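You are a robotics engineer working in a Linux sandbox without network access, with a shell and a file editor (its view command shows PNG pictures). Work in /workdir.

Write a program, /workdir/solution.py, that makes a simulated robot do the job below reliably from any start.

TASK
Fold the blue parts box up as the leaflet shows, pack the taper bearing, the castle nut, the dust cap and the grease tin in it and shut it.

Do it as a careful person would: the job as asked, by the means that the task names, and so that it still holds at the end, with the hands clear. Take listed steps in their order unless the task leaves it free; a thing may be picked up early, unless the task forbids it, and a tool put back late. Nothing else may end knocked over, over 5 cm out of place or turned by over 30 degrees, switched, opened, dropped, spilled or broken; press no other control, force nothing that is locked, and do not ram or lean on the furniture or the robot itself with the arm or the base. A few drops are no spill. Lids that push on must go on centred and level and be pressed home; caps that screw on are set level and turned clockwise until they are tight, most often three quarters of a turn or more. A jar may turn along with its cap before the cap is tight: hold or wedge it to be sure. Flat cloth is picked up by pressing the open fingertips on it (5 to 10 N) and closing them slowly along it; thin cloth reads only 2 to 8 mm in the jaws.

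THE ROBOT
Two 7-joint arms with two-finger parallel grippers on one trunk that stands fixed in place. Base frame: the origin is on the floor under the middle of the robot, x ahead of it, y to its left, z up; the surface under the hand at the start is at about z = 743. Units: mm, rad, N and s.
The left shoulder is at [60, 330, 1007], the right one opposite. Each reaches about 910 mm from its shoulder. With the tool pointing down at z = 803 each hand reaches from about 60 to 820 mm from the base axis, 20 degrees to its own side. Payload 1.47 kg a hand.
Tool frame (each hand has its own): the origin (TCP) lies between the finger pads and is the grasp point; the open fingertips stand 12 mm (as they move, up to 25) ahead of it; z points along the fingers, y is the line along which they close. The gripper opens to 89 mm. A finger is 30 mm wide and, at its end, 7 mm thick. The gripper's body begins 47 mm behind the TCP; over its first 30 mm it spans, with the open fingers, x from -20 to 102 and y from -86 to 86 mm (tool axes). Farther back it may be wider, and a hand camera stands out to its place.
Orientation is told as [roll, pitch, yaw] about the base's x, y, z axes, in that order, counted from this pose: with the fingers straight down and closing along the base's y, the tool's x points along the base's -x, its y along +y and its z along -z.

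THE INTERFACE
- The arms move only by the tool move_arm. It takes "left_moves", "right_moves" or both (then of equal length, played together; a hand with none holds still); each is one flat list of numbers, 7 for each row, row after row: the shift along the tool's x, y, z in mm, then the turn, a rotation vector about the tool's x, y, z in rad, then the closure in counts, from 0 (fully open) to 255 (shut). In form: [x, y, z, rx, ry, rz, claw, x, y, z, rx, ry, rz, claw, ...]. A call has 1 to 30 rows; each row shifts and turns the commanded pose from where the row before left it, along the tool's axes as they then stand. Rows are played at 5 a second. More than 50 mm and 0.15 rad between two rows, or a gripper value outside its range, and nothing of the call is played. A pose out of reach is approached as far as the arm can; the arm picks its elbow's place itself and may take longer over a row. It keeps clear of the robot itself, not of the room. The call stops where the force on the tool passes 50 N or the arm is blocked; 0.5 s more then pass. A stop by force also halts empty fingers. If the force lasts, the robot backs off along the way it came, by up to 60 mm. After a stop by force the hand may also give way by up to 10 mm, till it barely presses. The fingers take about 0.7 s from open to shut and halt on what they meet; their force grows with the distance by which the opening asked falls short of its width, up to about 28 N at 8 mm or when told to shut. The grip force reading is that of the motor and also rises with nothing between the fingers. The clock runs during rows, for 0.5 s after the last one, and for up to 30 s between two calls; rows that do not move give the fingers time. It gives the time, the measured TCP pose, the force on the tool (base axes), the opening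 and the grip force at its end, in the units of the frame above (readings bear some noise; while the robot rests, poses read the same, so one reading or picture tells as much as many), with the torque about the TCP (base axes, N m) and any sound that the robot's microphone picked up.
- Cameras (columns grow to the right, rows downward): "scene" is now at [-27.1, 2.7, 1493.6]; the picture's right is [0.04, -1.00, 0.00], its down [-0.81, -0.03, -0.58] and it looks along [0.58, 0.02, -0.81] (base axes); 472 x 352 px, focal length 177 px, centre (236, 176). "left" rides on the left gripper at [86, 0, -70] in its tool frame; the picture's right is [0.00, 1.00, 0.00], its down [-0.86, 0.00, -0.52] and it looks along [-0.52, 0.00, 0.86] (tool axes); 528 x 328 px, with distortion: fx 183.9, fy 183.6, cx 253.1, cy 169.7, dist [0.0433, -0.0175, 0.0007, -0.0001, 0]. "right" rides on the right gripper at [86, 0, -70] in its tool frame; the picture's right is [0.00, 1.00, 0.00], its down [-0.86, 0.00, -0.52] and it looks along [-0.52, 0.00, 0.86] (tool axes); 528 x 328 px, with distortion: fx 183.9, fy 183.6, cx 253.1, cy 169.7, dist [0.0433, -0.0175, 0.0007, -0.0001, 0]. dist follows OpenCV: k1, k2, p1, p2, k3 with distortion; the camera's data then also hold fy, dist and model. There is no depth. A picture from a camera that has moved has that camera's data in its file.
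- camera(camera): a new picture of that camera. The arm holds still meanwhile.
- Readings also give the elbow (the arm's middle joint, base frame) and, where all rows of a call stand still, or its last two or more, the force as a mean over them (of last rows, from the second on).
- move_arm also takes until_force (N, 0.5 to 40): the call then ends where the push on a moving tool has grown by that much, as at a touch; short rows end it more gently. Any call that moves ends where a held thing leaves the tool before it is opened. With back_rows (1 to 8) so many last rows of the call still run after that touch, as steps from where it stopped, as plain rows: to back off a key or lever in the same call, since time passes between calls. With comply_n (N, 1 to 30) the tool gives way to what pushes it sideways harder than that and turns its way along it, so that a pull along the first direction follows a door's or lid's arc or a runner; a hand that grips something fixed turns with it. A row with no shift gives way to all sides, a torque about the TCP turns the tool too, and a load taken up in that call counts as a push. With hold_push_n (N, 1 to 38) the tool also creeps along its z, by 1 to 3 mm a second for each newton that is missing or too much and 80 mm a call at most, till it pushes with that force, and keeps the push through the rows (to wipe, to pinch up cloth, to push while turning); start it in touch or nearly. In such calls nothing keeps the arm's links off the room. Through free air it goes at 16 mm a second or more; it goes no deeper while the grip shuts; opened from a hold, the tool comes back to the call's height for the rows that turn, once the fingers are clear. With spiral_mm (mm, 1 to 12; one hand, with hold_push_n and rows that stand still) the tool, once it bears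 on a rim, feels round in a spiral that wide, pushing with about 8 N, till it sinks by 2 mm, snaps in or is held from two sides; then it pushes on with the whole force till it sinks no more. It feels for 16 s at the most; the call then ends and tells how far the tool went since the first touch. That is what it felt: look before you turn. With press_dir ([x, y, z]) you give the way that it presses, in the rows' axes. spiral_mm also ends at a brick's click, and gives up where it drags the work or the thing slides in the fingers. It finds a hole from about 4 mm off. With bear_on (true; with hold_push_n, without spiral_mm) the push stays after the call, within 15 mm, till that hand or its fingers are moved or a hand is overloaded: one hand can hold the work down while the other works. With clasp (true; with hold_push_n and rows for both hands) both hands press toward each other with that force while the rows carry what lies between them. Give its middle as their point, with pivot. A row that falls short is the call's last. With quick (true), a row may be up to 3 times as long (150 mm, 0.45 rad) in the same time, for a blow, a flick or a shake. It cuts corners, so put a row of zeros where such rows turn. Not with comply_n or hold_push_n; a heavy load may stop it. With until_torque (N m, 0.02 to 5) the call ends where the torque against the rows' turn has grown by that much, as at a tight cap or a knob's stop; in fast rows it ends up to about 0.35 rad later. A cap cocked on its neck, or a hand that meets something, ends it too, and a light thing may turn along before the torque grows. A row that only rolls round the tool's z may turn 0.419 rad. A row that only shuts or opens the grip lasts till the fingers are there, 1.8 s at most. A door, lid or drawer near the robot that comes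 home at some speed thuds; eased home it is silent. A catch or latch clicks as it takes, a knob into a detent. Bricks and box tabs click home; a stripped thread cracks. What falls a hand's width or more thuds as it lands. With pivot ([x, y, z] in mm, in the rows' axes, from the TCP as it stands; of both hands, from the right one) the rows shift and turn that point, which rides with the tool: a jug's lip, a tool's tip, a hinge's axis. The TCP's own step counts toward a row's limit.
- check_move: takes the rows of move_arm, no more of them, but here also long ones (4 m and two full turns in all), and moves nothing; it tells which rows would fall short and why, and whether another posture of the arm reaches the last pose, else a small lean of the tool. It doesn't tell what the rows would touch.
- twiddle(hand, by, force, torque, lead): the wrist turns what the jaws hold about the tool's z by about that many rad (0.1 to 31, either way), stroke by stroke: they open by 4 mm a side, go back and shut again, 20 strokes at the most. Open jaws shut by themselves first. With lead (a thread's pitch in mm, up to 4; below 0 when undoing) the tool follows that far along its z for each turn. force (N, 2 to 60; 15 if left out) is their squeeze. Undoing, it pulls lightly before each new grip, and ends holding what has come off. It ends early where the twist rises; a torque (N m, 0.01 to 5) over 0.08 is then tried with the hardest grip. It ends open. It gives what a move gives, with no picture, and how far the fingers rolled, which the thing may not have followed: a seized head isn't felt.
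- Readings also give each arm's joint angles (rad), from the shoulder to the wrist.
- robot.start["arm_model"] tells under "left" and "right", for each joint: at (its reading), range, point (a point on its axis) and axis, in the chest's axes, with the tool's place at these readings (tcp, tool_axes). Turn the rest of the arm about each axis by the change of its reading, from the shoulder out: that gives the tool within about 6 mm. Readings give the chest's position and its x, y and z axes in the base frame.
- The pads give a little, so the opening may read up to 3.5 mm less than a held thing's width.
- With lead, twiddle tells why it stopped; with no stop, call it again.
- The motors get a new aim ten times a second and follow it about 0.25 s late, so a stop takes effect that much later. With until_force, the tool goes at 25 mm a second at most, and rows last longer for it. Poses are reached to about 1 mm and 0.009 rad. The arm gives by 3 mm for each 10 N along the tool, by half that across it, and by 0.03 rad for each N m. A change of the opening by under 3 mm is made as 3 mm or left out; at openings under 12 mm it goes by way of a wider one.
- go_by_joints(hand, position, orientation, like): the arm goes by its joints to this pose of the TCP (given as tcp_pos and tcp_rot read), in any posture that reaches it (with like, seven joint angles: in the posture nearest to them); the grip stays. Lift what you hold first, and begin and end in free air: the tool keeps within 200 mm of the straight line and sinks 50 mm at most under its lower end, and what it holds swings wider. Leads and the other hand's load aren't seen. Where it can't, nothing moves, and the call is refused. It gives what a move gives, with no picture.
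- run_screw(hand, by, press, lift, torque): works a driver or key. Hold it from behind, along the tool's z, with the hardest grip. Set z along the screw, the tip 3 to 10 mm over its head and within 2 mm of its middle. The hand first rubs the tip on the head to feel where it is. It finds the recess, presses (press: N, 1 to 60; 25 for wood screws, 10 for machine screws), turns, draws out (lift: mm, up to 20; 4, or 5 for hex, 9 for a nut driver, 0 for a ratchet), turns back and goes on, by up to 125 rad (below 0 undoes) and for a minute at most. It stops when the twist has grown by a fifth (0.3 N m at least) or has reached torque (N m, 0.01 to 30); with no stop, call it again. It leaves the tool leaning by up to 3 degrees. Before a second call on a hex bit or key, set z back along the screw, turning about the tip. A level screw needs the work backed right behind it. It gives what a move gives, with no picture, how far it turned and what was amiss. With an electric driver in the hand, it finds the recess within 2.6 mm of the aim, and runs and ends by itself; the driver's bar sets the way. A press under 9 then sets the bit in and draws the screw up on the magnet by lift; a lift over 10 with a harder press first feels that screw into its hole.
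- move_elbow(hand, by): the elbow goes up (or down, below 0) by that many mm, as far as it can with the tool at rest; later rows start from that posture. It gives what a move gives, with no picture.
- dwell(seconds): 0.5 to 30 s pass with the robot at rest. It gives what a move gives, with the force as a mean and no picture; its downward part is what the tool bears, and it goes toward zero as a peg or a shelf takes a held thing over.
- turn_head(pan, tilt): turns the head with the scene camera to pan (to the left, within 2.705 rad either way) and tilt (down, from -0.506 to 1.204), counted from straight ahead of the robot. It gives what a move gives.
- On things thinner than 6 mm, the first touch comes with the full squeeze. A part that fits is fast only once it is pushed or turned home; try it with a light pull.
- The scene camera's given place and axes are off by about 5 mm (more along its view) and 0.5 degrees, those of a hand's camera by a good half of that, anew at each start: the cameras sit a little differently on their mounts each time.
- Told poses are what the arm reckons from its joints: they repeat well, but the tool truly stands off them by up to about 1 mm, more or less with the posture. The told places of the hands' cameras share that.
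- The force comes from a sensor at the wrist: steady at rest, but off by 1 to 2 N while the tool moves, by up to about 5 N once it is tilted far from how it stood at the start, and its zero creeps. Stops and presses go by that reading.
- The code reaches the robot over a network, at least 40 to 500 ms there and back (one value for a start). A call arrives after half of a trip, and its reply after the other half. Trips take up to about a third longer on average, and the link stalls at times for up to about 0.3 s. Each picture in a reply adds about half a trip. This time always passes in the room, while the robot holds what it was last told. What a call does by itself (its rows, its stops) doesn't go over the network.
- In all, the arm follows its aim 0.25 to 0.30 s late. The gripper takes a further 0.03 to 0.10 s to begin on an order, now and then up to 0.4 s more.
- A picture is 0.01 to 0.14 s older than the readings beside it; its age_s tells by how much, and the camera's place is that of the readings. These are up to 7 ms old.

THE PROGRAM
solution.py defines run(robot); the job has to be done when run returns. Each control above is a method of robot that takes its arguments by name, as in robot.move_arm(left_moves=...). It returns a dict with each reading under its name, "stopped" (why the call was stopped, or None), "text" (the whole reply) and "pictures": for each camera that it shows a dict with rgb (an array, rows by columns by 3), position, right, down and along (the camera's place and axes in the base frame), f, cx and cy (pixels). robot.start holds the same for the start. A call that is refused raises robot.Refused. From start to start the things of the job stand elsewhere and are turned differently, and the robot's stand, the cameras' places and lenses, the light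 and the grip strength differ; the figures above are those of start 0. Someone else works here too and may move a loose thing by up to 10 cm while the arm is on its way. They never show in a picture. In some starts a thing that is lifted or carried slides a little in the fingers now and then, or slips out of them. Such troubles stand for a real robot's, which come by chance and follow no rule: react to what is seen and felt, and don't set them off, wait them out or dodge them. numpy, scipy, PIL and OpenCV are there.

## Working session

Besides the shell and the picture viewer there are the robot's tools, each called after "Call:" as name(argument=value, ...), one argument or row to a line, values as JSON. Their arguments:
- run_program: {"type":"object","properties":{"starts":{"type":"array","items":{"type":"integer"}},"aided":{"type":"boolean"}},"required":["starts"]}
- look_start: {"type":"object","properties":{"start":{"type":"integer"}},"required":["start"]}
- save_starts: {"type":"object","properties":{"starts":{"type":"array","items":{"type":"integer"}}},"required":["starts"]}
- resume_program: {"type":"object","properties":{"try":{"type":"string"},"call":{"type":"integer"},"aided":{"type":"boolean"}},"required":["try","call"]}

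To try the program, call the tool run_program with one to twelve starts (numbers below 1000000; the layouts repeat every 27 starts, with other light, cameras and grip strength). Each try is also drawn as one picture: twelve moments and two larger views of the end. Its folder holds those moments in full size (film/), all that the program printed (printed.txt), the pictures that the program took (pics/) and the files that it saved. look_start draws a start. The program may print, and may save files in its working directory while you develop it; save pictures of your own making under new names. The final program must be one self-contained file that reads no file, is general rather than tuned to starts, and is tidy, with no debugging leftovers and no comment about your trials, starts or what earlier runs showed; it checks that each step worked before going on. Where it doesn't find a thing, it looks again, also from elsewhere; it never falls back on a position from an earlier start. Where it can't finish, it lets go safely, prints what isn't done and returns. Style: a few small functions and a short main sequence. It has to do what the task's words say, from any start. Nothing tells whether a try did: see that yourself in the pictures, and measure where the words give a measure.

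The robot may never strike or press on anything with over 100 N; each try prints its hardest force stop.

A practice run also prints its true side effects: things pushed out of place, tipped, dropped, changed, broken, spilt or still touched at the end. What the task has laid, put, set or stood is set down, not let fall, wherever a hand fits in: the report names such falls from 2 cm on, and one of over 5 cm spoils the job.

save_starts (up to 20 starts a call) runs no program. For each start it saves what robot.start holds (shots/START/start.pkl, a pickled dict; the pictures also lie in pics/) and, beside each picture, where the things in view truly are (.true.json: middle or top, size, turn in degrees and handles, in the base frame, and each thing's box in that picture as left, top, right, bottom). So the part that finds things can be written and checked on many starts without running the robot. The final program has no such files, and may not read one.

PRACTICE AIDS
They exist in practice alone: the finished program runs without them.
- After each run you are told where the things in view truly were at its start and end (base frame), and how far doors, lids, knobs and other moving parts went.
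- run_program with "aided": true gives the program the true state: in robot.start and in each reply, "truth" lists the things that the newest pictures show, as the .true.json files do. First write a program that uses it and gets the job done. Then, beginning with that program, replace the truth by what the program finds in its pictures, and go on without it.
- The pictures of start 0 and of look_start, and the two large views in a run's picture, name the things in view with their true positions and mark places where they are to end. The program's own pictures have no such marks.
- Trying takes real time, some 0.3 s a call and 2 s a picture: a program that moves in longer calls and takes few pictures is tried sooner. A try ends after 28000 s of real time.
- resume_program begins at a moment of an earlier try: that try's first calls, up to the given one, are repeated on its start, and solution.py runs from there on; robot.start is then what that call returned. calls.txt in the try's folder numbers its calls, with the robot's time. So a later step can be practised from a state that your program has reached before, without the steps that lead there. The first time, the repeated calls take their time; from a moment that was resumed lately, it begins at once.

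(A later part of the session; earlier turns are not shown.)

```bash
cd /workdir && cat src/c_table.py src/d_bot.py
```

```text
# ---------------------------------------------------------------- seeing the table

CELL = 2.5
CELLS = np.mgrid[150:1100:CELL, -850:850:CELL].transpose(1, 2, 0)   # x and y of a map of the table
PART_HEIGHT = 18
BLANK = [(104, -166), (150, -124), (150, 119), (138, 227), (85, 286)]    # right half of its outline


def grown(mask, radius):
    disc = cv2.getStructuringElement(cv2.MORPH_ELLIPSE, (2 * round(radius / CELL) + 1,) * 2)
    return cv2.dilate(mask.astype(np.uint8), disc) > 0


def opened(mask, radius):
    return grown(~grown(~mask, radius), radius)


def largest(mask):
    labels, _ = ndimage.label(mask)
    return mask & (labels == np.bincount(labels[mask], minlength=1).argmax())


def distances(point):
    return np.linalg.norm(CELLS - point[:2], axis=2)


def laid(half, state):
    """Base-frame corners of a shape that is given by its right half in the box's frame."""
    return np.array(mirrored(half)) @ turn(W, state["yaw"])[:2, :2].T + (state["x"], state["y"])


def covered(half, *states):
    """The cells under such a shape, with the box in any of these states."""
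    return np.any([hull(laid(half, state)) for state in states], 0)


def hull(points):
    corners = cv2.convexHull(np.round((points - CELLS[0, 0]) / CELL)[:, ::-1].astype(np.int32))
    return cv2.fillConvexPoly(np.zeros(CELLS.shape[:2], np.uint8), corners, 1) > 0


def value_at(chart, points):
    index = np.round((np.asarray(points)[..., :2] - CELLS[0, 0]) / CELL).astype(int)
    index = index.clip(0, np.array(chart.shape) - 1)
    return chart[index[..., 0], index[..., 1]]


def from_above(cam, state, height):
    points = np.dstack([CELLS, np.full(CELLS.shape[:2], state["z"] + height)])
    return sample(cam["rgb"], project(cam, state, points)).astype(np.float32)


def wooden(rgb):
    r, g, b = np.log(rgb + 5).transpose(2, 0, 1)
    colour = np.dstack([(r - g) / 0.08, (b - g) / 0.13, g / 0.7])
    brown = (blueness(rgb) < -0.12) & (distances((600, 0)) < 600)
    return np.linalg.norm(colour - np.median(colour[brown], axis=0), axis=2) < 1 if brown.any() else brown


def bare(cam, state, height):
    """The cells at which the picture shows nothing but wood or the box."""
    rgb = from_above(cam, state, height)
    model = from_above(dict(cam, rgb=silhouette(cam, state)), state, height) > 0.5
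    return wooden(rgb) | grown(grown(model, 12) & (blueness(rgb) > 0.1), 5)


def find_blank(views, state):
    """Puts the flat model on the largest patch of card; tells whether there is one."""
    patch = largest(opened(sum(blueness(from_above(cam, state, CARD)) > 0.15 for cam in views) > 1, 10))
    if patch.sum() * CELL ** 2 < 40000:
        return False
    state.update(search(views, state, [placed_at(CELLS[patch].mean(0), yaw) for yaw in range(-270, 90, 8)]))
    follow(views, state)
    return True


def map_table(views, state):
    """Two maps, in mm: how far each cell lies inside the table, and how far from the leaflet's stand."""
    from_head, *from_hands = (bare(cam, state, 0) for cam in views)
    top = largest(opened(ndimage.binary_fill_holes(~opened(~(from_head & np.any(from_hands, 0)), 8)), 40))
    top = hull(cv2.boxPoints(cv2.minAreaRect(np.float32(CELLS[top & ~grown(covered(BLANK, state), 15)]))))
    pale = blueness(from_above(views[0], state, 0)) > -0.16
    stand = largest(opened(top & ~from_head & pale, 15) & (CELLS[..., 0] > 550))
    stand = hull(CELLS[stand]) if stand.any() else CELLS[..., 0] > 1090
    return tuple(CELL * ndimage.distance_transform_edt(mask) for mask in (top, ~stand))


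def roundness(cam, state):
    """How well a disc of a part's size stands out against wood or card, for each cell."""
    things = (~opened(bare(cam, state, PART_HEIGHT / 2), 4)).astype(np.float32)
    distance, scores = np.hypot(*np.mgrid[-45:46:CELL, -45:46:CELL]), []
    for radius in (15, 19, 24, 28, 32):
        body, around = abs(distance - radius + 7) < 7, abs(distance - radius - 7) < 5
        scores.append(cv2.filter2D(things, -1, body / body.sum() - around / around.sum()))
    return np.max(scores, 0)


def find_parts(views, state, where):
    """The middles of the parts in these cells, the clearest first: round in some view, and wood in none."""
    scores = np.sort([roundness(cam, state) for cam in views], 0)
    score, parts = (0.8 * scores[-1] + 0.2 * scores[-2:][0].clip(0.3)) * where, []
    for cam in views:
        score[opened(wooden(from_above(cam, state, PART_HEIGHT / 2)), 15)] = 0
    while score.max() > 0.68:
        close = distances(CELLS[np.unravel_index(score.argmax(), score.shape)]) < 36
        parts.append(vec(*CELLS[close & (score > score.max() - 0.1)].mean(0), state["z"]))
        score[close] = 0
    return parts


# ---------------------------------------------------------------- moving

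OUTWARD = {LEFT: 180, RIGHT: 0}     # bearings of a hand's camera
INWARD = {LEFT: 0, RIGHT: 180}
AHEAD = 90
OPEN = 88.9
JOINT_GIVE = vec(2, 0.85, 0.5, 1.3, 3.5, 0.9, 1) * 1e-6     # rad per N mm
WRIST_GIVE = vec(0.24, 0.24, 0.29)                          # mm per N

# A waypoint: the point between the fingertips, the tool's axes, the opening, and mm a row.
At = namedtuple("At", "tip axes gap step", defaults=(None, None, 40))


def tool(bearing, lean_u=0, lean_v=0):
    """Axes of a tool that points down, its camera at that bearing, its top leaning toward u and v."""
    return turn(vec(-lean_v, lean_u, 0), 1) @ turn(W, bearing) @ np.diag([1.0, -1, -1])


def tip_length(gap):
    return np.interp(gap, [0, 20, 40, 60, 75, 89], [24.1, 25, 23.8, 20.8, 17, 11.8])


def shoulder(side):
    return vec(60, -330 * side, 1007)


def away(side, point):
    """Bearing of a base-frame point from that shoulder; the wrist turns 170 either way from it."""
    x, y = point[:2] - shoulder(side)[:2]
    return np.degrees(np.arctan2(y, x))


def stretch(side, at):
    """How much of its length the arm needs for a base-frame waypoint."""
    x, y, z = at.tip - 271 * at.axes[:, 2] - shoulder(side)
    return np.hypot(np.hypot(x, y) - 76, z) / 649


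def spin_between(axes, turned):
    return Rotation.from_matrix(axes.T @ turned).as_rotvec()


def swung(at, centre, axis, angle):
    R = turn(axis, angle)
    return at._replace(tip=centre + R @ (at.tip - centre), axes=R @ at.axes)


class Bot:
    """The robot, moved by its fingertips in the box's frame, and what it knows of its work."""

    def __init__(self, robot):
        self.robot, self.reply = robot, robot.start
        self.state = defaultdict(float, yaw=-90, z=743)
        self.aims = {side: (*self.tcp(side), self.gap(side)) for side in HAND}
        self.on_table = self.off_stand = None
        self.clicks = 0

    def reading(self, side, name):
        return np.array(self.reply[f"{HAND[side]}_{name}"], float)

    def gap(self, side):
        return float(self.reading(side, "opening"))

    def tcp(self, side):
        axes = Rotation.from_euler("xyz", self.reading(side, "tcp_rot")).as_matrix() @ tool(180)
        return self.reading(side, "tcp_pos"), axes

    def local(self, point):
        R, t = box_frame(self.state)
        return R.T @ (point - t)

    def from_base(self, at):
        return at._replace(tip=self.local(at.tip), axes=box_frame(self.state)[0].T @ at.axes)

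    def tip(self, side):
        position, axes = self.tcp(side)
        return self.local(position + axes[:, 2] * tip_length(self.gap(side)))

    def aim(self, side):
        position, axes, gap = self.aims[side]
        return self.from_base(At(position + axes[:, 2] * tip_length(gap), axes, gap))

    def pose_of(self, at):
        """The TCP's position and axes in the base frame, and the opening."""
        R, t = box_frame(self.state)
        return R @ (at.tip - at.axes[:, 2] * tip_length(at.gap)) + t, R @ at.axes, at.gap

    def force(self, side):
        return box_frame(self.state)[0].T @ self.reading(side, "ft_force")

    def give(self, side, push):
        """How far beyond a contact the aim has to lie for the fingertip to push with that force."""
        arm = self.robot.start["arm_model"][HAND[side]]
        R, t, points, axes = box_frame(self.state)[0].T, np.zeros(3), [], []
        for point, axis, by in zip(arm["point"], arm["axis"], self.reading(side, "joint angles") - arm["at"]):
            points.append(R @ point + t)
            axes.append(R @ axis)
            R = R @ turn(axis, np.degrees(by))
            t = points[-1] - R @ point
        jacobian = np.cross(axes, R @ (arm["tcp"] + 24 * np.array(arm["tool_axes"][2])) + t - points)
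        return jacobian.T @ (JOINT_GIVE * (jacobian @ push)) + WRIST_GIVE * push

    def in_steps(self, side, path):
        """The path with one full waypoint for each row."""
        steps = [self.aim(side)]
        for at in path:
            last = steps[-1]
            spin = np.zeros(3) if at.axes is None else spin_between(last.axes, at.axes)
            widening = 0 if at.gap is None else at.gap - last.gap
            n = 1 + int(max(np.linalg.norm(at.tip - last.tip) / at.step, np.linalg.norm(spin) / 0.14) - 1e-6)
            steps += [At(last.tip + share * (at.tip - last.tip), last.axes @ turn(spin, np.degrees(share)),
                         last.gap + share * widening, at.step) for share in np.arange(1, n + 1) / n]
        return steps[1:]

    def rows(self, side, steps):
        """The numbers for move_arm; the aim goes on to the last of these steps."""
        numbers = []
        for at in steps:
            position, axes, _ = self.aims[side]
            goal, turned, gap = self.aims[side] = self.pose_of(at)
            numbers += [*axes.T @ (goal - position), *spin_between(axes, turned), 255 * np.clip(1 - gap / OPEN, 0, 1)]
        return list(map(float, numbers))

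    def move(self, paths, **options):
        """Plays a path for each hand named; tells whether they ran to their ends.

        It goes on where a thing leaves the fingers, since card does so at each light touch."""
        steps = {side: self.in_steps(side, path) for side, path in paths.items()}
        length = max(map(len, steps.values()))
        steps = {side: own + own[-1:] * (length - len(own)) for side, own in steps.items()}
        moves = {f"{HAND[side]}_moves": self.rows(side, own[:30]) for side, own in steps.items()}
        self.reply = self.robot.move_arm(**moves, **options)
        stopped, text = self.reply["stopped"], self.reply["text"]
        self.clicks += text.count("click")
        for side in paths:
            if "out of reach" in text and not stopped:
                if np.linalg.norm(self.tcp(side)[0] - self.aims[side][0]) > 40:
                    raise Failed("a hand could not reach its place")
            elif stopped or np.linalg.norm(self.force(side)) < 2:
                self.settle(side, 1 if stopped else 0.3)
        if stopped and "passed its limit" in stopped:
            raise Failed("a hand ran into something")
        if stopped and "left the tool" not in stopped:
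            return False
        row = re.search(r"stopped in row (\d+)", text)
        played = max(1, int(row[1])) if row else 30
        return played >= length or self.move({side: own[played:] for side, own in steps.items()}, **options)

    def settle(self, side, share):
        """Draws the reckoned aim toward the measured pose."""
        (position, axes, gap), (true_position, true_axes) = self.aims[side], self.tcp(side)
        turned = axes @ turn(spin_between(axes, true_axes), np.degrees(share))
        self.aims[side] = position + share * (true_position - position), turned, gap

    def go(self, side, *path, **options):
        return self.move({side: path}, **options)

    def touch(self, side, tip, force=3, step=1.5):
        """Creeps toward that point; tells whether the hand met something."""
        return not self.go(side, At(tip, step=step), until_force=force)

    def grip(self, side, gap=0):
        self.go(side, At(self.aim(side).tip, gap=gap))
        return self.gap(side)

    def rise(self, side, height, gap=None):
        u, v, w = self.aim(side).tip
        self.go(side, At(vec(u, v, max(w, height)), gap=gap, step=25))

    def wait(self, seconds):
        self.reply = self.robot.dwell(seconds=seconds)

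    def jump(self, side, at):
        """Goes through free air by the joints, to the posture with the elbow up."""
        position, axes, gap = self.pose_of(at._replace(gap=self.aim(side).gap))
        bearing = np.radians(away(side, position))
        roll = (side * (bearing - np.arctan2(-axes[1, 0], -axes[0, 0]))) % (2 * np.pi) - np.pi
        self.reply = self.robot.go_by_joints(
            hand=HAND[side], position=position.tolist(),
            orientation=Rotation.from_matrix(axes @ tool(180)).as_euler("xyz").tolist(),
            like=vec(side * bearing, 0, 0, 1.7, 0, 1.2, np.clip(roll, -3, 3)).tolist())
        self.aims[side] = position, axes, gap

    def pictures(self, *names):
        return [dict(self.robot.camera(camera=name)["pictures"][name], name=name) for name in names]
```

```bash
cd /workdir && cat src/e_room.py
```

```text
def retried(step):
    """Runs a step until it tells that it worked, three times at the most."""
    @wraps(step)
    def run_step(bot, *args):
        if not any(step(bot, *args) for _ in range(3)):
            raise Failed(f"could not {step.__name__.replace('_', ' ')}")
    return run_step


# ---------------------------------------------------------------- looking

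def mounts(*names):
    return {(name, i): (6 if name == "scene" else 3) / (1 if i < 3 else 10) for name in names for i in range(6)}


def rest(bot, *sides):
    """Takes empty hands up and to their own sides, from where their cameras see the box."""
    for side in sides:
        bot.rise(side, 150)
        bot.jump(side, At(vec(190 * side, -30, 190), tool(OUTWARD[side], 10 * side)))
    bot.move({side: [At(bot.aim(side).tip, gap=OPEN)] for side in sides})


def survey(bot, attempt=0):
    """Pictures of the whole table, with the arms aside; each attempt looks from another place."""
    x, y, bearing = [(430, 470, 90), (500, 330, 125), (370, 560, 115)][attempt]
    for side in HAND:
        bot.rise(side, 300 if bot.off_stand is None else 200, OPEN)
        bot.jump(side, bot.from_base(At(vec(x, -y * side, 1030), tool(-bearing * side, 0, -8 * side))))
    return bot.pictures("scene", "left", "right")


def fit_box(views, state, folds):
    """Fits the box's place and these folds, if enough of its outline is found, and tells so."""
    trial = state.copy()
    for _ in range(2):
        for name, expected in folds.items():
            angles = sorted(range(min(expected, 0), 121, 6), key=lambda angle: abs(angle - expected))
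            trial |= search(views, trial, [{name: angle} for angle in [expected] + angles])
        follow(views, trial)
    changes, fitting = refine(views, trial, dict(x=6, y=6, yaw=3) | dict.fromkeys(folds, 4))
    if fitting > 30:
        state |= trial | changes
    return fitting > 30


def look(bot, folds=None):
    """Finds the box again. Folds are given as expected and returned as seen."""
    folds = folds or {}
    bot.state.update(folds)
    views = bot.pictures("left", "right")
    if not (fit_box(views, bot.state, folds) or fit_box(views + bot.pictures("scene"), bot.state, folds)):
        raise Failed("lost sight of the box")
    return [bot.state[name] for name in folds]


def touch_blank(bot, side, point, spin=0):
    """Sets the shut fingertips down on the flat blank, with the wrist ready to turn by spin."""
    R, t = box_frame(bot.state)
    axes = tool(away(side, R @ point + t) - bot.state["yaw"] - spin / 2)
    bot.go(side, At(point + 110 * W, axes, 0), At(point + 25 * W, step=20))
    if not bot.touch(side, point - 20 * W):
        raise Failed("felt no table")


def find_box(bot):
    """Finds the blank, feels the table's height on it and maps the table."""
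    bot.reply = bot.robot.turn_head(pan=0, tilt=0.95)
    if not any(find_blank(survey(bot, attempt), bot.state) for attempt in range(3)):
        raise Failed("found no blue blank")
    side = LEFT if bot.state["y"] > 0 else RIGHT
    touch_blank(bot, side, MIDDLE)
    bot.state["z"] += bot.tip(side)[2] - CARD
    views = survey(bot)
    views += survey(bot, 1)[1:]
    if not find_blank(views, bot.state):
        raise Failed("lost sight of the blank")
    bot.state.update(refine(views, bot.state, dict(x=10, y=10, yaw=4) | mounts("scene", "left", "right"))[0])
    bot.on_table, bot.off_stand = map_table(views, bot.state)


@retried
def calibrate_cameras(bot):
    """Finds how the hand cameras sit on their mounts, from views of the blank all round."""
    before, views = middle_of(bot.state), []
    for side in HAND:
        for bearing in (OUTWARD[side], AHEAD, INWARD[side]):
            bot.go(side, At(vec(45 * side, -10, 130), tool(bearing), OPEN))
            views += bot.pictures(HAND[side])
        bot.go(side, At(vec(120 * side, -20, 160), tool(AHEAD)))
        rest(bot, side)
    look(bot)
    if np.linalg.norm(middle_of(bot.state) - before) > 8:
        return False
    bot.state.update(refine(views, bot.state, dict(x=6, y=6, yaw=3) | mounts("left", "right"))[0])
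    return True


# ---------------------------------------------------------------- handling the parts

def folded(bot):
    return bot.state["front"] > 45


def loose_parts(bot, count):
    """Where the parts lie that are not in the box; looks from more places till that many are seen."""
    views = []
    for attempt in range(3):
        views += survey(bot, attempt)[bool(attempt):]
        fit_box(views, bot.state, {})
        tray = covered([(110, -75), (110, 75)], bot.state) & folded(bot)
        parts = find_parts(views, bot.state, (bot.on_table > 5) & (bot.off_stand > 15) & ~tray)
        if len(parts) >= count:
            return parts[:count]
    raise Failed("did not find all the parts")


def inside_hand(at, points):
    """How many of these points the open hand would run into on its way to a waypoint."""
    x, y, z = ((points - at.tip) @ at.axes).T
    return np.sum((abs(y) < np.interp(z, [-60, 0], [98, 55])) & (x > -35) & (x < np.where(z < -45, 125, 25)))


def plan_grasp(bot, part, others):
    """The hand, and its base-frame waypoint, that takes a part with the most room and the least lean."""
    def cost(side, bearing, lean):
        at = waypoint(side, bearing, lean)
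        x, y, z = at.axes.T
        body = [part + a * x + b * y - 70 * z for a, b in ((110, 45), (110, -45), (0, 90), (0, -90))]
        crowding = sum(max(0, 50 - np.linalg.norm(part + b * y - other)) for b in (-46, 46) for other in others)
        crowding += 10 * inside_hand(at, box) ** 0.5 + (15 - value_at(bot.off_stand, body)).clip(0).sum()
        awkward = lean / 2 + abs(bearing) / 30 + 20 * (side * bot.local(part)[0] < 0) * folded(bot)
        return crowding + awkward + 5 * stretch(side, at) + 900 * max(0, stretch(side, at) - 0.94)

    def waypoint(side, bearing, lean):
        return At(part + 5 * W, turn(W, away(side, part) + bearing) @ tool(0, -lean))

    placed = place_panels(bot.state)
    box = np.vstack([border(border([(u, v, 0) for u, v in outline])) @ placed[name][0].T + placed[name][1]
                     for name, (_, _, _, outline) in PANELS.items()])
    best = min(product(HAND, range(-105, 106, 15), range(0, 41, 5)), key=lambda choice: cost(*choice))
    return best[0], waypoint(*best)


def pick_up(bot, part, others):
    """Takes a part after a close look and lifts it a little; returns the hand, or None if it missed."""
    side, grasp = plan_grasp(bot, part, others)
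    at = bot.from_base(grasp)
    back, unwound = -at.axes[:, 2], tool(away(side, part) - bot.state["yaw"])
    bot.go(side, At(bot.aim(side).tip, unwound), At(at.tip + 170 * back, at.axes, OPEN), At(at.tip + 90 * back))
    seen = find_parts(bot.pictures(HAND[side]), bot.state, distances(part) < 30)
    if not seen:
        return None
    tip = bot.local(seen[0]) + 5 * W
    bot.go(side, At(tip + 32 * W, gap=76, step=20))
    if bot.touch(side, tip, 5, 4) and bot.tip(side)[2] > 9:
        return None
    bot.grip(side)
    bot.go(side, At(tip + 24 * W, step=8))
    return side if holds_part(bot, side) else None


def holds_part(bot, side):
    return bot.aim(side).gap == 0 and 20 < bot.gap(side) < 60


def set_down(bot, side, height):
    """Lowers the held part till it stands on a surface at about that height, and leaves it there."""
    u, v, _ = bot.aim(side).tip
    bot.touch(side, vec(u, v, height), 4, 3)
    gap = max(bot.gap(side), 30) + 9
    bot.go(side, *[At(bot.aim(side).tip + W, gap=gap)] * 3, At(vec(u, v, 70), step=15))


def park(bot, side, part, others, taken):
    """Sets the part just lifted down on the nearest free place that is easy to reach."""
    free = ~grown(taken, 50) & (bot.on_table > 60) & (bot.off_stand > 125)
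    free &= (abs(distances(shoulder(side)) - 470) < 170) & (side * (bot.state["y"] - CELLS[..., 1]) > 0)
    for other in others:
        free &= distances(other) > 90
    place = vec(*CELLS[free][distances(part)[free].argmin()], part[2]) if free.any() else part
    axes = turn(W, away(side, place) - away(side, part)) @ bot.aim(side).axes
    bot.go(side, At(bot.local(place) + 29 * W, axes, step=20))
    set_down(bot, side, 0)


# ---------------------------------------------------------------- making room

WORK_AREA = [(120, -195), (195, -100), (195, 420)]   # the blank, and the hands around it
OPPOSITE_FLAPS = [((-132, 0), (132, 0)), ((0, -142), (0, 266)), ((-128, -95), (120, 200)), ((128, -95), (-120, 200))]


def best_place(bot, start, front):
    """The handiest place to which the box slides clear of the stand, with table under it out to v = front."""
    origins, best = CELLS[80:220:2, 220:460:3].reshape(-1, 1, 2), []
    x, y = origins[:, 0].T
    for yaw in range(-120, -59, 3):
        turned, spin = dict(x=0, y=0, yaw=yaw), (yaw - start["yaw"] + 180) % 360 - 180
        lack = (15 - value_at(bot.on_table, origins + laid([(50, front)], turned)).min(1)).clip(0)
        for share in (0.25, 0.5, 0.75, 1):
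            outline = border(laid(BLANK, placed_at(middle_of(start), start["yaw"] + share * spin)))
            outline = outline + share * (origins + middle_of(turned) - middle_of(start))
            lack = lack + (5 + 20 * share - value_at(bot.off_stand, outline).min(1)).clip(0)
        lack += (25 - value_at(bot.off_stand, origins + border(laid([(320, 120)], turned))).min(1)).clip(0)
        cost = ((x - 510) / 40) ** 2 + (y / 60) ** 2 + ((yaw + 90) / 10) ** 2 + 5 * lack
        best.append((cost.min(), x[cost.argmin()], y[cost.argmin()], yaw))
    return dict(zip(("x", "y", "yaw"), min(best)[1:]))


def way_to(start, goal):
    """Places of the box from start to goal."""
    spin = (goal["yaw"] - start["yaw"] + 180) % 360 - 180
    shift = middle_of(goal) - middle_of(start)
    shares = np.linspace(0, 1, 1 + int(max(abs(spin) / 3, np.linalg.norm(shift) / 8)))
    return [placed_at(middle_of(start) + share * shift, start["yaw"] + share * spin) for share in shares]


def slide(bot, holds, way):
    """Takes the box along these places with the hands at these waypoints on it."""
    frames = [box_frame(bot.state | place) for place in way]
    bot.move({side: [bot.from_base(At(R @ at.tip + t, R @ at.axes)) for R, t in frames]
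              for side, at in holds.items()})
    bot.state.update(way[-1])


def drag_points(bot, way):
    """Points on two opposite flaps at which the hands stay apart, in reach and clear of the stand."""
    def cost(points):
        total = 0
        for R, t in (box_frame(bot.state | place) for place in (way[0], way[-1])):
            for side, point in points.items():
                at = At(R @ point + t, tool(away(side, R @ point + t)))
                total += side * (at.tip - R @ MIDDLE - t)[1] / np.linalg.norm(point - MIDDLE)
                total += 30 * max(0, abs(stretch(side, at) - 0.65) - 0.3)
                total += max(0, 1 - value_at(bot.off_stand, at.tip + 70 * at.axes[:, 0]) / 50) * 3
        return total

    return min(({LEFT: vec(*a, 0), RIGHT: vec(*b, 0)} for pair in OPPOSITE_FLAPS for a, b in (pair, pair[::-1])),
               key=cost)


def drag(bot, way):
    """Slides the flat blank under the fingertips of both hands."""
    for side, point in drag_points(bot, way).items():
        touch_blank(bot, side, point, way[-1]["yaw"] - way[0]["yaw"])
    holds = {side: At(bot.aim(side).tip + bot.give(side, -5 * W), bot.aim(side).axes) for side in HAND}
    slide(bot, holds, way[:1] + way)
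    bot.move({side: [At(at.tip + 40 * W, step=10)] for side, at in holds.items()})


def clear_away(bot, taken):
    """Parks the parts that lie in these cells or are hard to reach."""
    far = np.min([distances(shoulder(side)) for side in HAND], 0) > 660
    awkward = grown(taken, 35) | far | (bot.off_stand < 100)
    for _ in range(10):
        part, *others = sorted(loose_parts(bot, 4), key=lambda place: (not value_at(awkward, place), place[0]))
        if not value_at(awkward, part):
            return
        side = pick_up(bot, part, others)
        if side:
            park(bot, side, part, others, taken)
    raise Failed("could not move the parts out of the way")


def make_room(bot):
    """Moves the parts aside and slides the blank to where both hands can work on it."""
    goal = best_place(bot, bot.state, -185)
    later = way_to(goal, best_place(bot, goal, -100))
    clear_away(bot, grown(covered(BLANK, *way_to(bot.state, goal)), 10) | covered(WORK_AREA, *later))
    for _ in range(8):
        way = way_to(bot.state, goal)[:19]
        if len(way) < 2:
            break
        drag(bot, way)
        fit_box(survey(bot, 1), bot.state, {})
    if len(way_to(bot.state, goal)) > 3:
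        raise Failed("could not slide the blank into place")
    rest(bot, LEFT, RIGHT)
    calibrate_cameras(bot)
```

```bash
cd /workdir && cat src/f_fold.py
```

```text
# ---------------------------------------------------------------- folding the tray

HOLD = 36       # N with which a hand pins the floor down
SET_TIME = 5    # s for which a fold is held beyond its angle, as the card springs back by 40 %


def hold(bot, side, u, v, lean=0):
    """Pins the floor to the table with the shut fingertips."""
    axes = tool(AHEAD, lean * side)
    bot.go(side, At(vec(u, v, 70), axes, 0), At(vec(u, v, 10), step=12))
    if not bot.touch(side, vec(u, v, -5)):
        raise Failed("felt no floor")
    press = axes.T @ bot.give(side, -W)
    bot.go(side, *[bot.aim(side)] * 7, hold_push_n=HOLD, bear_on=True, press_dir=list(press / np.linalg.norm(press)))


def unhold(bot, side):
    bot.go(side, At(bot.aim(side).tip + bot.give(side, HOLD * W) + 6 * W, step=8))
    bot.settle(side, 1)
    bot.rise(side, 70)


def pry(bot, side, crease, out, length, bearing, top, push, lift):
    """Bends a flat flap up by the friction of a finger pad on its edge; tells whether the pad held."""
    start = crease + (length - 22) * out
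    bot.go(side, At(start + 60 * W, tool(bearing, *5 * out[:2]), 60), At(start + 10 * W, step=12))
    bot.touch(side, start)
    level = max(bot.tip(side)[2], 3) * W
    if level[2] > 6.5 or not bot.touch(side, start - 22 * out + level - 0.5 * W, 6, 1):
        return False
    edge = bot.tip(side) * (1, 1, 0) + level

    def at(angle):
        c, s = cos_sin(angle)
        along, across = c * out + s * W, c * W - s * out
        give = bot.give(side, lift * min(1, angle / 20) * across - push * along) * (1, 1, min(1, angle / 12))
        return At(edge + length * (along - out) + give)

    bot.go(side, At(edge - 1.5 * W), At(at(0).tip - 1.5 * W, step=2))
    bot.go(side, *map(at, range(0, top + 1, 3)))
    pressed, end = bot.force(side), bot.aim(side).tip
    bot.go(side, At(end + 12 * out, step=3), At(end + 45 * out, step=8))
    return np.linalg.norm(pressed - bot.force(side)) > 4


@retried
def fold_side(bot, side):
    out, crease = side * U, side * HALF_U * U

    def at(angle):
        c, s = cos_sin(angle)
        if angle <= 90:
            return At(crease + (9 + WALL * c + 1.5 * s) * out + max(2.5, WALL * s - 5 * c - 12.5) * W)
        give = bot.give(side, np.interp(angle, [135, 147], [4, 22]) * (c * W - s * out))
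        return At(crease + (7 + 33 * c + 1.5 * s) * out + (1.5 + 33 * s - 1.5 * c) * W + give)

    if bot.state["side", side] > 18 or pry(bot, side, crease, out, WALL, AHEAD, top=54, push=14, lift=4.5):
        bot.go(side, *[At(crease + 62 * out + 60 * W, tool(AHEAD), 0)] * 3, At(crease + 56 * out + 3 * W, step=12))
        bot.go(side, *map(at, range(15, 136, 6)), *map(at, range(138, 157, 2)))
        bot.wait(SET_TIME)
        bot.go(side, *map(at, range(152, 74, -7)))
    bot.rise(side, 110, OPEN)
    return look(bot, {("side", side): 82, ("ear", side, FRONT): -41, ("ear", side, BACK): -41})[0] > 65


@retried
def fold_ear(bot, side, end):
    def at(angle):
        c, s = cos_sin(angle)
        along, behind = end * c * V - side * s * U, side * c * U + end * s * V
        corner = (3 * behind).clip(-1, 1) * (12, 15, 0)     # of the finger, which touches the ear
        return At(vec(side * HALF_U, end * EAR_V, np.interp(angle, [-10, 30], [22, 8]))
                  + (36 + corner @ along) * along + (abs(behind) @ (12, 15, 0) + 1.5) * behind)

    bot.go(side, At(at(-60).tip + 50 * W, tool(AHEAD), 0), At(at(-60).tip, step=12), *map(at, range(-50, 151, 10)))
    bot.wait(SET_TIME)
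    bot.go(side, *map(at, range(140, 69, -10)), At(at(70).tip + 55 * W), At(vec(150 * side, 30 * end, 100), gap=OPEN))
    return look(bot, {("ear", side, end): 83, ("side", side): 88})[0] > 62


def raise_front(bot):
    """Lifts the three strips of the front wall together and curls the inner one in over the ears."""
    def arc(radius, dv, dw, angles):
        return [(dv - HALF_V - radius * c, dw + 1.5 + radius * s) for c, s in map(cos_sin, angles)]

    def path(points, step):
        return [At(vec(25, v, w), tool(OUTWARD[RIGHT], 8), 0, step) for v, w in points]

    bot.go(RIGHT, *path([(-180, 70)] * 3, 30), *path([(-180, 5)], 12))
    bot.go(RIGHT, *path(arc(80, -12, -22, np.linspace(18, 65, 12)) + arc(68, -10, -5, np.linspace(65, 90, 6))
                        + arc(66, -8, 0, np.linspace(95, 110, 6)), 6))
    bot.go(RIGHT, *path([(-45, 60), (-42, 55), (-36, 50), (-28, 44), (-28, 34), (-29, 20), (-30, 12), (-33, 7),
                         (-37, 5), (-41, 4), (-45, 3)], 3))
    bot.wait(SET_TIME)
    bot.go(RIGHT, *path([(-30, 12)], 4), *path([(-28, 100)], 25))


def lock_front(bot):
    """Squeezes the doubled front wall flat and presses its tabs home in the floor."""
    def at(v, w, gap, lean=0, step=4):
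        c, s = cos_sin(lean)
        return At(vec(20, v + c * gap / 2, w + s * gap / 2), tool(OUTWARD[RIGHT], 0, -lean), gap, step)

    bot.go(RIGHT, at(-115, 90, 86, 25, 30), at(-115, 60, 86, 25, 15), at(-112, 22, 86, 25, 10))
    bot.go(RIGHT, at(-90, 31, 86, 25), *[at(-72, 35, gap, 25) for gap in (86, 78, 70, 62, 54, 46, 40)],
           at(-74, 36, 40, 10), at(-75, 32, 40), at(-75, 22, 36), at(-75, 14, 32), at(-75, 8, 28), at(-75, 6, 24))
    for v, w, gap in ((-74, 7, 18), (-74, 9, 12), (-68, 11, 0), (-68, 14, 0), (-68, 16, 0), (-68, 8, 0)):
        bot.go(RIGHT, at(v, w, gap))
    flat = 7 < bot.grip(RIGHT) < 12
    bot.go(RIGHT, *[at(-88, 6, 40)] * 3, at(-88, 70, 40, step=15))
    if flat:
        bot.go(RIGHT, *[at(-68, 60, 0, step=10)] * 4, at(-68, 52, 0))
        bot.touch(RIGHT, vec(20, -68, 38), 4, 2)
        top = bot.tip(RIGHT)
        bot.go(RIGHT, *[At(top + bot.give(RIGHT, -36 * W), step=2)] * 3, At(top, step=5), At(top + 25 * W))
    return flat


@retried
def fold_front_wall(bot):
    if bot.state["front"] < 35:
        if bot.state["front"] + bot.state["rim"] > 18 or pry(
                bot, RIGHT, vec(25, -117, 0), -V, 46, OUTWARD[RIGHT], top=75, push=13, lift=6):
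            raise_front(bot)
        bot.rise(RIGHT, 120, OPEN)
        if look(bot, dict(front=52, rim=57, inner=34))[0] < 35:
            return False
    flat = lock_front(bot)
    bot.rise(RIGHT, 130, OPEN)
    walls = {(part, side, *end): 90 for side in HAND for part, *end in (["side"], ["ear", FRONT])}
    bot.state.update(walls, rim=90, inner=90)
    return look(bot, dict(front=90))[0] > 78 and flat and bot.clicks > 0


def take_wall(bot, side, u=62, lean=0):
    """Holds the tray by its front wall."""
    place = vec(u * side, -EAR_V, 12)
    bot.go(side, At(place + 65 * W, tool(OUTWARD[side], lean * side), 40), At(place, step=10))
    if not 7 < bot.grip(side) < 13:
        raise Failed("missed the front wall")
    bot.go(side, At(place - 2 * W))


def leave_wall(bot, side):
    tip = bot.tip(side)
    bot.go(side, *[At(tip, gap=40)] * 3, At(tip + 70 * W, step=20), At(tip + vec(90 * side, 0, 120)))


def fold_tray(bot):
    """The leaflet's steps 2 to 5: sides, front ears, front wall and inner wall."""
    hold(bot, LEFT, -60, 0)
    look(bot)
    fold_side(bot, RIGHT)
    unhold(bot, LEFT)
    bot.go(LEFT, At(vec(-150, 0, 90)))
    hold(bot, RIGHT, 60, 0)
    look(bot)
    fold_side(bot, LEFT)
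    fold_ear(bot, LEFT, FRONT)
    unhold(bot, RIGHT)
    bot.go(RIGHT, At(vec(150, -30, 100)))
    hold(bot, LEFT, -55, 25, lean=15)
    look(bot)
    fold_ear(bot, RIGHT, FRONT)
    fold_front_wall(bot)
    unhold(bot, LEFT)
    rest(bot, LEFT, RIGHT)


def fold_back_ears(bot):
    """Step 6, after drawing the tray nearer to the robot."""
    look(bot)
    take_wall(bot, RIGHT)
    slide(bot, {RIGHT: bot.aim(RIGHT)}, way_to(bot.state, best_place(bot, bot.state, -100)))
    look(bot)
    fold_ear(bot, LEFT, BACK)
    leave_wall(bot, RIGHT)
    take_wall(bot, LEFT)
    look(bot)
    fold_ear(bot, RIGHT, BACK)


# ---------------------------------------------------------------- folding the lid

BACK_CREASE = vec(0, HALF_V, CARD / 2)
UPRIGHT_V = 73      # where the lid stands while its flaps are folded


def on_back(u, length, angle):
    """A point on the back wall and the lid beyond it, raised by that angle."""
    c, s = cos_sin(angle)
    return BACK_CREASE + vec(u, length * c, length * s)


def wing_grip(side):
    return At(vec(124 * side, UPRIGHT_V, 131), tool(INWARD[side], 30 * side))


def holds_card(bot, side):
    return 1.5 < bot.gap(side) < 6


def check_card(bot, side, what):
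    if not holds_card(bot, side):
        raise Failed(f"missed {what}")


def reach_in(bot, side, at, what):
    """Comes in along the fingers and pinches the card."""
    bot.jump(side, At(at.tip - 100 * at.axes[:, 2], at.axes))
    bot.go(side, *[At(at.tip - 75 * at.axes[:, 2], gap=50)] * 2, At(at.tip, step=12))
    bot.grip(side)
    check_card(bot, side, what)


def draw_out(bot, side, gap=22):
    at = bot.aim(side)
    bot.go(side, *[At(at.tip, gap=gap)] * 4, At(at.tip - 60 * at.axes[:, 2], step=12))


def raise_lid(bot):
    """Step 7. The left hand tips the tray, so that a right finger gets under the lid and stands it up."""
    def under(angle):
        return on_back(130, 125, angle) - vec(0, 43, 40 * cos_sin(angle)[0])

    wall, pivot = bot.aim(LEFT), vec(0, -73, 0)
    bot.go(RIGHT, At(vec(185, 135, 100), wing_grip(RIGHT).axes, 88))
    bot.go(LEFT, *[swung(wall, pivot, U, angle) for angle in np.linspace(0, 17, 10)])
    bot.go(RIGHT, At(vec(170, 135, 36), step=12), At(vec(130, 135, 36), step=6))
    bot.move({LEFT: [swung(wall, pivot, U, angle) for angle in np.linspace(17, -1, 12)],
              RIGHT: [At(tip) for tip in np.linspace(vec(130, 135, 36), under(45), 12)]})
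    bot.go(RIGHT, *[At(under(angle)) for angle in np.linspace(45, 100, 14)])
    bot.wait(3)
    bot.go(RIGHT, *[At(wing_grip(RIGHT).tip - 0.47 * gap * V, gap=gap) for gap in (75, 62, 44, 26, 13, 0, 0, 0)])
    check_card(bot, RIGHT, "the lid")
    bot.state["back"] = 89


@retried
def crease_wing(bot, side):
    """Squeezes a wing against the lid, so that it springs back to just over a right angle."""
    def astride(u, behind, gap, up=0, step=40):
        return At(vec(u * side, UPRIGHT_V + behind - gap / 2, 128 + up), tool(INWARD[side], 45 * side), gap, step)

    bot.go(side, astride(170, 8, 26, 70), astride(165, 8, 26, 25), astride(140, 8, 26))
    if bot.go(side, astride(95, 8, 26, step=4), astride(80, 5, 26, step=4), until_force=10):
        bot.go(side, *[astride(80, 1.5, gap) for gap in (25, 21, 17, 13, 13)])
        bot.wait(SET_TIME)
        bot.go(side, *[astride(80, 3, gap) for gap in (22, 32, 42, 52, 52)])
    bot.go(side, astride(135, 3, 52, 20, 10), astride(170, 3, 52, 70),
           At(vec(150 * side, 50, 215), tool(INWARD[side]), OPEN))
    return look(bot, {("wing", side): 95, "back": 81, "lid": 8})[0] > 87


def fold_wing(bot, side):
    """Turns the pinched wing in as far as the hand can follow, then creases it."""
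    def turned(angles):
        return [swung(wing_grip(side), vec(WING_U * side, UPRIGHT_V, 0), -side * W, angle) for angle in angles]

    bot.go(side, *turned(np.linspace(0, 105, 16)))
    bot.wait(3)
    bot.go(side, *turned(np.linspace(105, 60, 7)))
    check_card(bot, side, "a wing")
    draw_out(bot, side)
    crease_wing(bot, side)
    bot.go(side, At(vec(190 * side, -30, 200)))
    bot.jump(side, At(vec(190 * side, -60, 170), tool(OUTWARD[side], 20 * side)))


def fold_tuck(bot):
    """Slides the right hand up from the lid to the tuck and bends that while laying the lid back."""
    grip, tip = At(on_back(45, 188, 89), tool(OUTWARD[RIGHT], 0, 1)), bot.aim(RIGHT).tip

    def at(lid, tuck):
        return swung(swung(grip, on_back(0, WALL + LID, 89), U, tuck), BACK_CREASE, U, lid - 89)

    bot.go(RIGHT, *[At(tip - gap / 2 * V, gap=gap) for gap in (4, 8, 14, 14)])
    bot.go(RIGHT, At(grip.tip - 6 * V, grip.axes, step=6), *[At(grip.tip - gap / 2 * V, gap=gap) for gap in (8, 0, 0, 0)])
    check_card(bot, RIGHT, "the tuck")
    bot.go(RIGHT, *[at(89 - 39 * share, 90 * share) for share in np.linspace(0, 1, 20)])
    bot.wait(3)
    bot.go(RIGHT, *[at(50, tuck) for tuck in np.linspace(90, 52, 7)])
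    check_card(bot, RIGHT, "the tuck")
    bot.state["tuck"] = 49
    draw_out(bot, RIGHT)


def fold_lid_flaps(bot):
    """Step 8: one hand holds the lid upright while the other folds a wing; then the tuck."""
    def take_top(side):
        reach_in(bot, side, At(vec(55 * side, UPRIGHT_V, 166), tool(OUTWARD[side], 20 * side)), "the lid")

    leave_wall(bot, LEFT)
    look(bot)
    bot.go(LEFT, At(vec(-160, -30, 260)))
    take_top(LEFT)
    fold_wing(bot, RIGHT)
    bot.go(RIGHT, At(vec(160, -30, 260)))
    take_top(RIGHT)
    draw_out(bot, LEFT, 30)
    bot.go(LEFT, At(vec(-180, 60, 250)))
    reach_in(bot, LEFT, wing_grip(LEFT), "the left wing")
    fold_wing(bot, LEFT)
    take_wall(bot, LEFT, u=70, lean=15)
    fold_tuck(bot)
    leave_wall(bot, LEFT)
    bot.go(RIGHT, At(bot.aim(RIGHT).tip + vec(120, -60, 10)))
    rest(bot, LEFT, RIGHT)
    look(bot, OPEN_LID)


# ---------------------------------------------------------------- packing and shutting

OPEN_LID = dict(back=43, lid=0)
PLACES = [vec(45 * side, 25 * end, 0) for end in (BACK, FRONT) for side in HAND]


def free_places(bot):
    """The places in the tray at which the hand cameras see no part."""
    R, t = box_frame(bot.state)
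    views = bot.pictures("left", "right")
    spot = np.mgrid[-12:13:3, -12:13:3, 12:13].T.reshape(1, -1, 3)
    return [place for place in PLACES for cam in [views[int(place[0] > 0)]]
            if (sample(blueness(cam["rgb"]), project(cam, bot.state, (place + spot) @ R.T + t)) > 0.15).mean() > 0.7]


def put_in(bot, side, places):
    """Carries the held part low past the lid, over a side wall and onto the nearest of these places."""
    (u, _, _), axes = bot.aim(side)[:2]
    ahead = turn(W, AHEAD - np.degrees(np.arctan2(axes[1, 0], axes[0, 0]))) @ axes
    place = max(places, key=lambda place: side * place[0])
    bot.rise(side, 62)
    bot.go(side, At(vec(u, 0, 62), step=25), At(vec(170 * np.sign(u), 0, 62), ahead, step=25),
           At(place + 62 * W, step=25))
    if holds_part(bot, side):
        look(bot)
        bot.go(side, At(place + 62 * W))
        set_down(bot, side, CARD)
    bot.go(side, At(vec(130 * side, -20, 130)))


def pack(bot):
    places = PLACES
    for _ in range(14):
        part, *others = sorted(loose_parts(bot, len(places)), key=lambda part: abs(bot.local(part)[0]))
        side = pick_up(bot, part, others)
        if side and bot.aim(side).axes[2, 2] > -0.98:
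            park(bot, side, part, others, covered(WORK_AREA, bot.state))    # a leaning hand won't fit in the tray
        elif side:
            put_in(bot, side, places)
            bot.move({side: [At(vec(70 * side, -10, 170), tool(OUTWARD[side], 5 * side), OPEN)] for side in HAND})
            look(bot)
            places = free_places(bot)
        if not places:
            return
    raise Failed("could not get all the parts into the box")


def on_lid(angle, length):
    """A point on the outside of the lid while that stands open by this angle over the upright back wall."""
    c, s = cos_sin(angle)
    return vec(25, HALF_V - length * c + 1.5 * s, 1.5 + WALL + length * s + 1.5 * c)


def rear_finger(point, lean, gap, step=6):
    """The waypoint that puts the right hand's rear fingertip there."""
    c, s = cos_sin(lean)
    return At(point - gap / 2 * vec(0, c, s), tool(OUTWARD[RIGHT], 0, -lean), gap, step)


def both_fingers(rear, front):
    _, dv, dw = rear - front
    return rear_finger(rear, np.degrees(np.arctan2(dw, dv)), np.hypot(dv, dw), 3)


def pull_lid_over(bot):
    """Hooks a right finger behind the lid and draws it over, with a left finger as a stop in front."""
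    def hook(angle):
        behind, lean = np.interp(angle, [43, 70], [12, 2]), np.interp(angle, [43, 70], [12, 3])
        return rear_finger(on_back(25, WALL + LID + 1.5, angle) + vec(0, behind, -13), lean, 60)

    def lower(angles):
        path = [rear_finger(on_lid(angle, np.interp(angle, [20, 60, 90], [104, 100, 118])), 0, 66) for angle in angles]
        return bot.go(RIGHT, *path, until_force=15)

    start = bot.state["back"] + 0.75 * bot.state["lid"]
    bot.go(LEFT, At(vec(-70, -100, 100), tool(OUTWARD[LEFT], -30, -15), 0), At(vec(-15, -92, 34), step=12),
           At(vec(-15, -82, 34), step=4))
    tip, axes = hook(start)[:2]
    bot.go(RIGHT, At(tip + vec(40, -90, 80), axes, 60), At(tip + 62 * W), At(tip + 12 * V, step=12))
    bot.go(RIGHT, *map(hook, np.linspace(start, 85, 14)))
    free = lower(np.linspace(90, 45, 11))
    bot.go(LEFT, At(vec(-160, -110, 70)), At(vec(-170, 30, 110), tool(OUTWARD[LEFT], -30, 8), OPEN))
    return free and lower(np.linspace(45, 21, 11))


def tuck_in(bot, opening):
    """Bends the tuck in behind the front wall and presses the lid home, with a left finger as a stop behind."""
    def pinch(lid, tuck, back):
        c, s = cos_sin(tuck - lid)
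        on_tuck = on_lid(lid, LID) - vec(0, 23 * c + 1.5 * s + 0.5, 23 * s - 1.5 * c + 1.4)
        return both_fingers(on_lid(lid, 101) + back * V, on_tuck + back * V)

    def press(lid, lean=0, gap=70):
        return rear_finger(on_lid(lid, 101) + 6 * V, lean, gap, 3)

    bot.go(LEFT, At(vec(-160, 105, 70), tool(OUTWARD[LEFT], -30, 8), 0), At(vec(-20, 105, 60)),
           At(vec(-15, 100, 22), step=10), At(vec(-15, 84, 22), step=4))
    bending = np.linspace((opening, 45, 0), (opening - 2, 101, 6), 14)
    if bot.go(RIGHT, *[pinch(*stage) for stage in bending], pinch(11.5, 104, 6), until_force=12):
        bot.go(RIGHT, *[press(*stage) for stage in np.linspace((11.5, 25, 41), (9, 0, 70), 6)])
        if bot.go(RIGHT, press(-1.5), until_force=8):
            bot.wait(2 * SET_TIME)
    bot.go(LEFT, At(vec(-15, 100, 30), step=8), At(vec(-170, 100, 70)))
    bot.go(RIGHT, At(bot.aim(RIGHT).tip + 50 * W, gap=70, step=3))


def lid_opening(bot, back, lid, tuck=49):
    bot.state["tuck"] = tuck
    return 180 - sum(look(bot, dict(back=back, lid=lid)))


@retried
def shut_lid(bot):
    """Step 9."""
    rest(bot, LEFT, RIGHT)
    opening = lid_opening(bot, **OPEN_LID)
    if opening < 21:
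        bot.go(RIGHT, rear_finger(on_lid(opening, 101) + 30 * W, 0, 66, 25))
        tuck_in(bot, max(opening, 14))
    elif pull_lid_over(bot):
        lid_opening(bot, back=90, lid=69, tuck=49)
        tuck_in(bot, 21)
    rest(bot, LEFT, RIGHT)
    bot.wait(SET_TIME)
    return lid_opening(bot, back=87, lid=96, tuck=84) < 3


# ---------------------------------------------------------------- the job

def let_go(bot):
    """Lays the lid back or sets a part down, if the hands hold one, and lifts them clear."""
    lay_back = {side: [swung(bot.aim(side), BACK_CREASE, U, -angle) for angle in range(0, 41, 4)]
                for side in HAND if holds_card(bot, side) and bot.tip(side)[1] < 90}
    try:
        if lay_back:
            bot.move(lay_back, until_force=10)
        for side in HAND:
            if holds_part(bot, side):
                set_down(bot, side, 0)
            draw_out(bot, side, max(bot.gap(side), 25))
            bot.rise(side, 230)
    except (Failed, bot.robot.Refused) as error:
        print(f"The hands may not be clear: {error}.")


def run(robot):
    bot = Bot(robot)
    steps = [find_box, make_room, fold_tray, fold_back_ears, raise_lid, fold_lid_flaps, pack, shut_lid]
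    for done, step in enumerate(steps):
        try:
            step(bot)
        except (Failed, robot.Refused) as error:
            print(f"Stopped: {error}. Not done:", ", ".join(step.__name__.replace("_", " ") for step in steps[done:]))
            return let_go(bot)
    print("The box is folded, packed and shut.")
```

```bash
cd /workdir && cat dev/shim.py; ls runs/048_start40; ls runs/048_start40/film; cat runs/048_start40/printed.txt | tail -5
```

```text
# ======== dev shim
import pickle, sys, time, traceback, zlib, base64
np.set_printoptions(precision=1,suppress=True,linewidth=200)
_log=open('log.txt','w'); _T={}; _fresh=[]; _views=open('views.pkl','wb')
def log(*a): print(*a,file=_log,flush=True)
AB={'front':'front wall','rim':'wall top','inner':'inner wall','back':'back wall','lid':'lid','tuck':'lid flap'}
for _s in HAND:
    AB['side',_s]=HAND[_s]+' side'; AB['wing',_s]=HAND[_s]+' lid wing'; AB['ear',_s,-1]=HAND[_s]+' front ear'; AB['ear',_s,1]=HAND[_s]+' back ear'
ab=lambda n:''.join(w[0] for w in n.split()).upper() if ' ' in n else n
def _ang(): return ' '.join(f"{ab(n)}={_T[n]['now']:.0f}" for n in sorted(_fresh) if 'now' in _T[n] and abs(_T[n]['now']-_last.get(n,0))>1.5 and not _last.update({n:_T[n]['now']}))
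_last={}
def _err(b):
    if '' not in _T: return ''
    t=_T['']; return f"err {b.local(np.array(t['centre']))[:2]} {(t['yaw']-b.state['yaw']+180)%360-180:.1f}"
class Spy:
    def __init__(s,r): s.r=r; s.start=r.start; s.Refused=r.Refused; s.n=CALL; s.bot=None
    def __getattr__(s,k):
        def call(**kw):
            r=getattr(s.r,k)(**kw); s.n+=1; _fresh[:]=[]
            for t in r.get('truth') or []:
                n=t['name'].replace('blue parts box','').strip(); _T[n]=t; _fresh.append(n)
            if k!='camera':
                b=s.bot; old=b.reply; b.reply=r
                st=[f for f in traceback.extract_stack()[:-1] if f.name not in('move','go','touch','grip','wait','rise','jump','<genexpr>')][-1]
                hs=[h for h in HAND if HAND[h]+'_moves' in kw or kw.get('hand')==HAND[h]]
                log(f" .{s.n} {r['time']:.0f}s {st.name}:{st.lineno}",*[f"{HAND[h][0]} {b.tip(h)} F{b.force(h).round()} g{b.gap(h)}"+(f" OFF{b.tip(h)-b.aim(h).tip}" if k=="move_arm" and len(kw.get(HAND[h]+"_moves",[]))<210 and st.name!="unhold" and not r["stopped"] and np.linalg.norm(b.tip(h)-b.aim(h).tip)>4+1.2*np.linalg.norm(b.force(h)) else '') for h in hs],_ang()); b.reply=old
                for l in r['text'].split('\n'):
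                    if not l.startswith(('left_','right_','time','chest','head','taken','left joints allow','right joints allow','truth','stops so far')): 'changed by as much' in l or log('   >>',s.n,st.name,l[:200])
            return r
        return call
def _wrap(name,f):
    g=globals()[name]
    def w(*a,**k):
        r=g(*a,**k); f(r,*a); return r
    w.__name__=name; globals()[name]=w
_fit=fit_box
def fit_box(views,state,folds):
    pickle.dump((_spy.n,views,dict(state),folds,{n:_T[n] for n in _T}),_views); _views.flush()
    r=_fit(views,state,folds); who=[f.name for f in traceback.extract_stack()[:-1] if f.name!='look'][-1]
    log(f"fit {_spy.n} {who} n={_n[0]}",_err(_spy.bot),*[f"{ab(AB[k])} {state[k]:.0f}/{_T.get(AB[k],{}).get('now',np.nan):.0f}" for k in folds]); return r
_n=[0]
_wrap('refine',lambda r,*a:_n.__setitem__(0,r[1]))
_wrap('best_place',lambda r,*a:log('place',[int(x) for x in r.values()]))
_wrap('find_parts',lambda r,*a:log('parts',*[f"{p[:2].round()}"+min([(d:=np.linalg.norm(p[:2]-_T[n]['centre'][:2]),f"{n[-3:]}{d:.0f}") for n in('taper bearing','castle nut','dust cap','grease tin') if n in _T]+[(999,'')])[1] for p in r]))
_init=Bot.__init__
def _new(s,r):
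    if 'left_tcp_pos' not in r.start: r.start=dict(r.start,**r.r.dwell(seconds=0.5)); r.n+=1
    _init(s,r); r.bot=s
    if SAVED:
        d=pickle.loads(zlib.decompress(base64.b64decode(SAVED))); r.start=dict(r.start,arm_model=d.pop('arm')); s.__dict__.update(d)
Bot.__init__=_new
STEPS=['find_box','make_room','fold_tray','fold_back_ears','raise_lid','fold_lid_flaps','pack','shut_lid']
def _step(name):
    g=globals()[name]
    def w(b):
        if not STEPS.index(FIRST)<=STEPS.index(name)<=STEPS.index(LAST): return
        d={k:(v.clip(0,255).astype(np.uint8).astype(np.int16) if k in('on_table','off_stand') and v is not None else v) for k,v in b.__dict__.items() if k not in('robot','reply')}; d['arm']=_spy.start['arm_model']
        open(name+'.txt','w').write(f"{_spy.n} "+base64.b64encode(zlib.compress(pickle.dumps(d))).decode())
        log('STEP',name,'call',_spy.n,'t',b.reply['time'],'cpu',round(time.process_time()))
        try: g(b)
        except Exception as e:
            log('FAILED',repr(e),[f"{f.name}:{f.lineno}" for f in traceback.extract_tb(e.__traceback__)][1:]); b.pictures('scene','left','right'); raise
    w.__name__=name; globals()[name]=w
for _k in STEPS: _step(_k)
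_run=run
def run(robot):
    global _spy
    _spy=Spy(robot); _run(_spy); log('END',_spy.n,_spy.bot.reply['time'])
calls.txt
film
film.png
find_box.txt
fold_back_ears.txt
fold_lid_flaps.txt
fold_tray.txt
log.txt
make_room.txt
pack.txt
pics
printed.txt
raise_lid.txt
shut_lid.txt
solution.py
views.pkl
00_0s.png
01_40s.png
02_84s.png
03_134s.png
04_209s.png
05_312s.png
06_432s.png
07_561s.png
08_701s.png
09_836s.png
10_938s.png
11_1072s.png
The box is folded, packed and shut.
```

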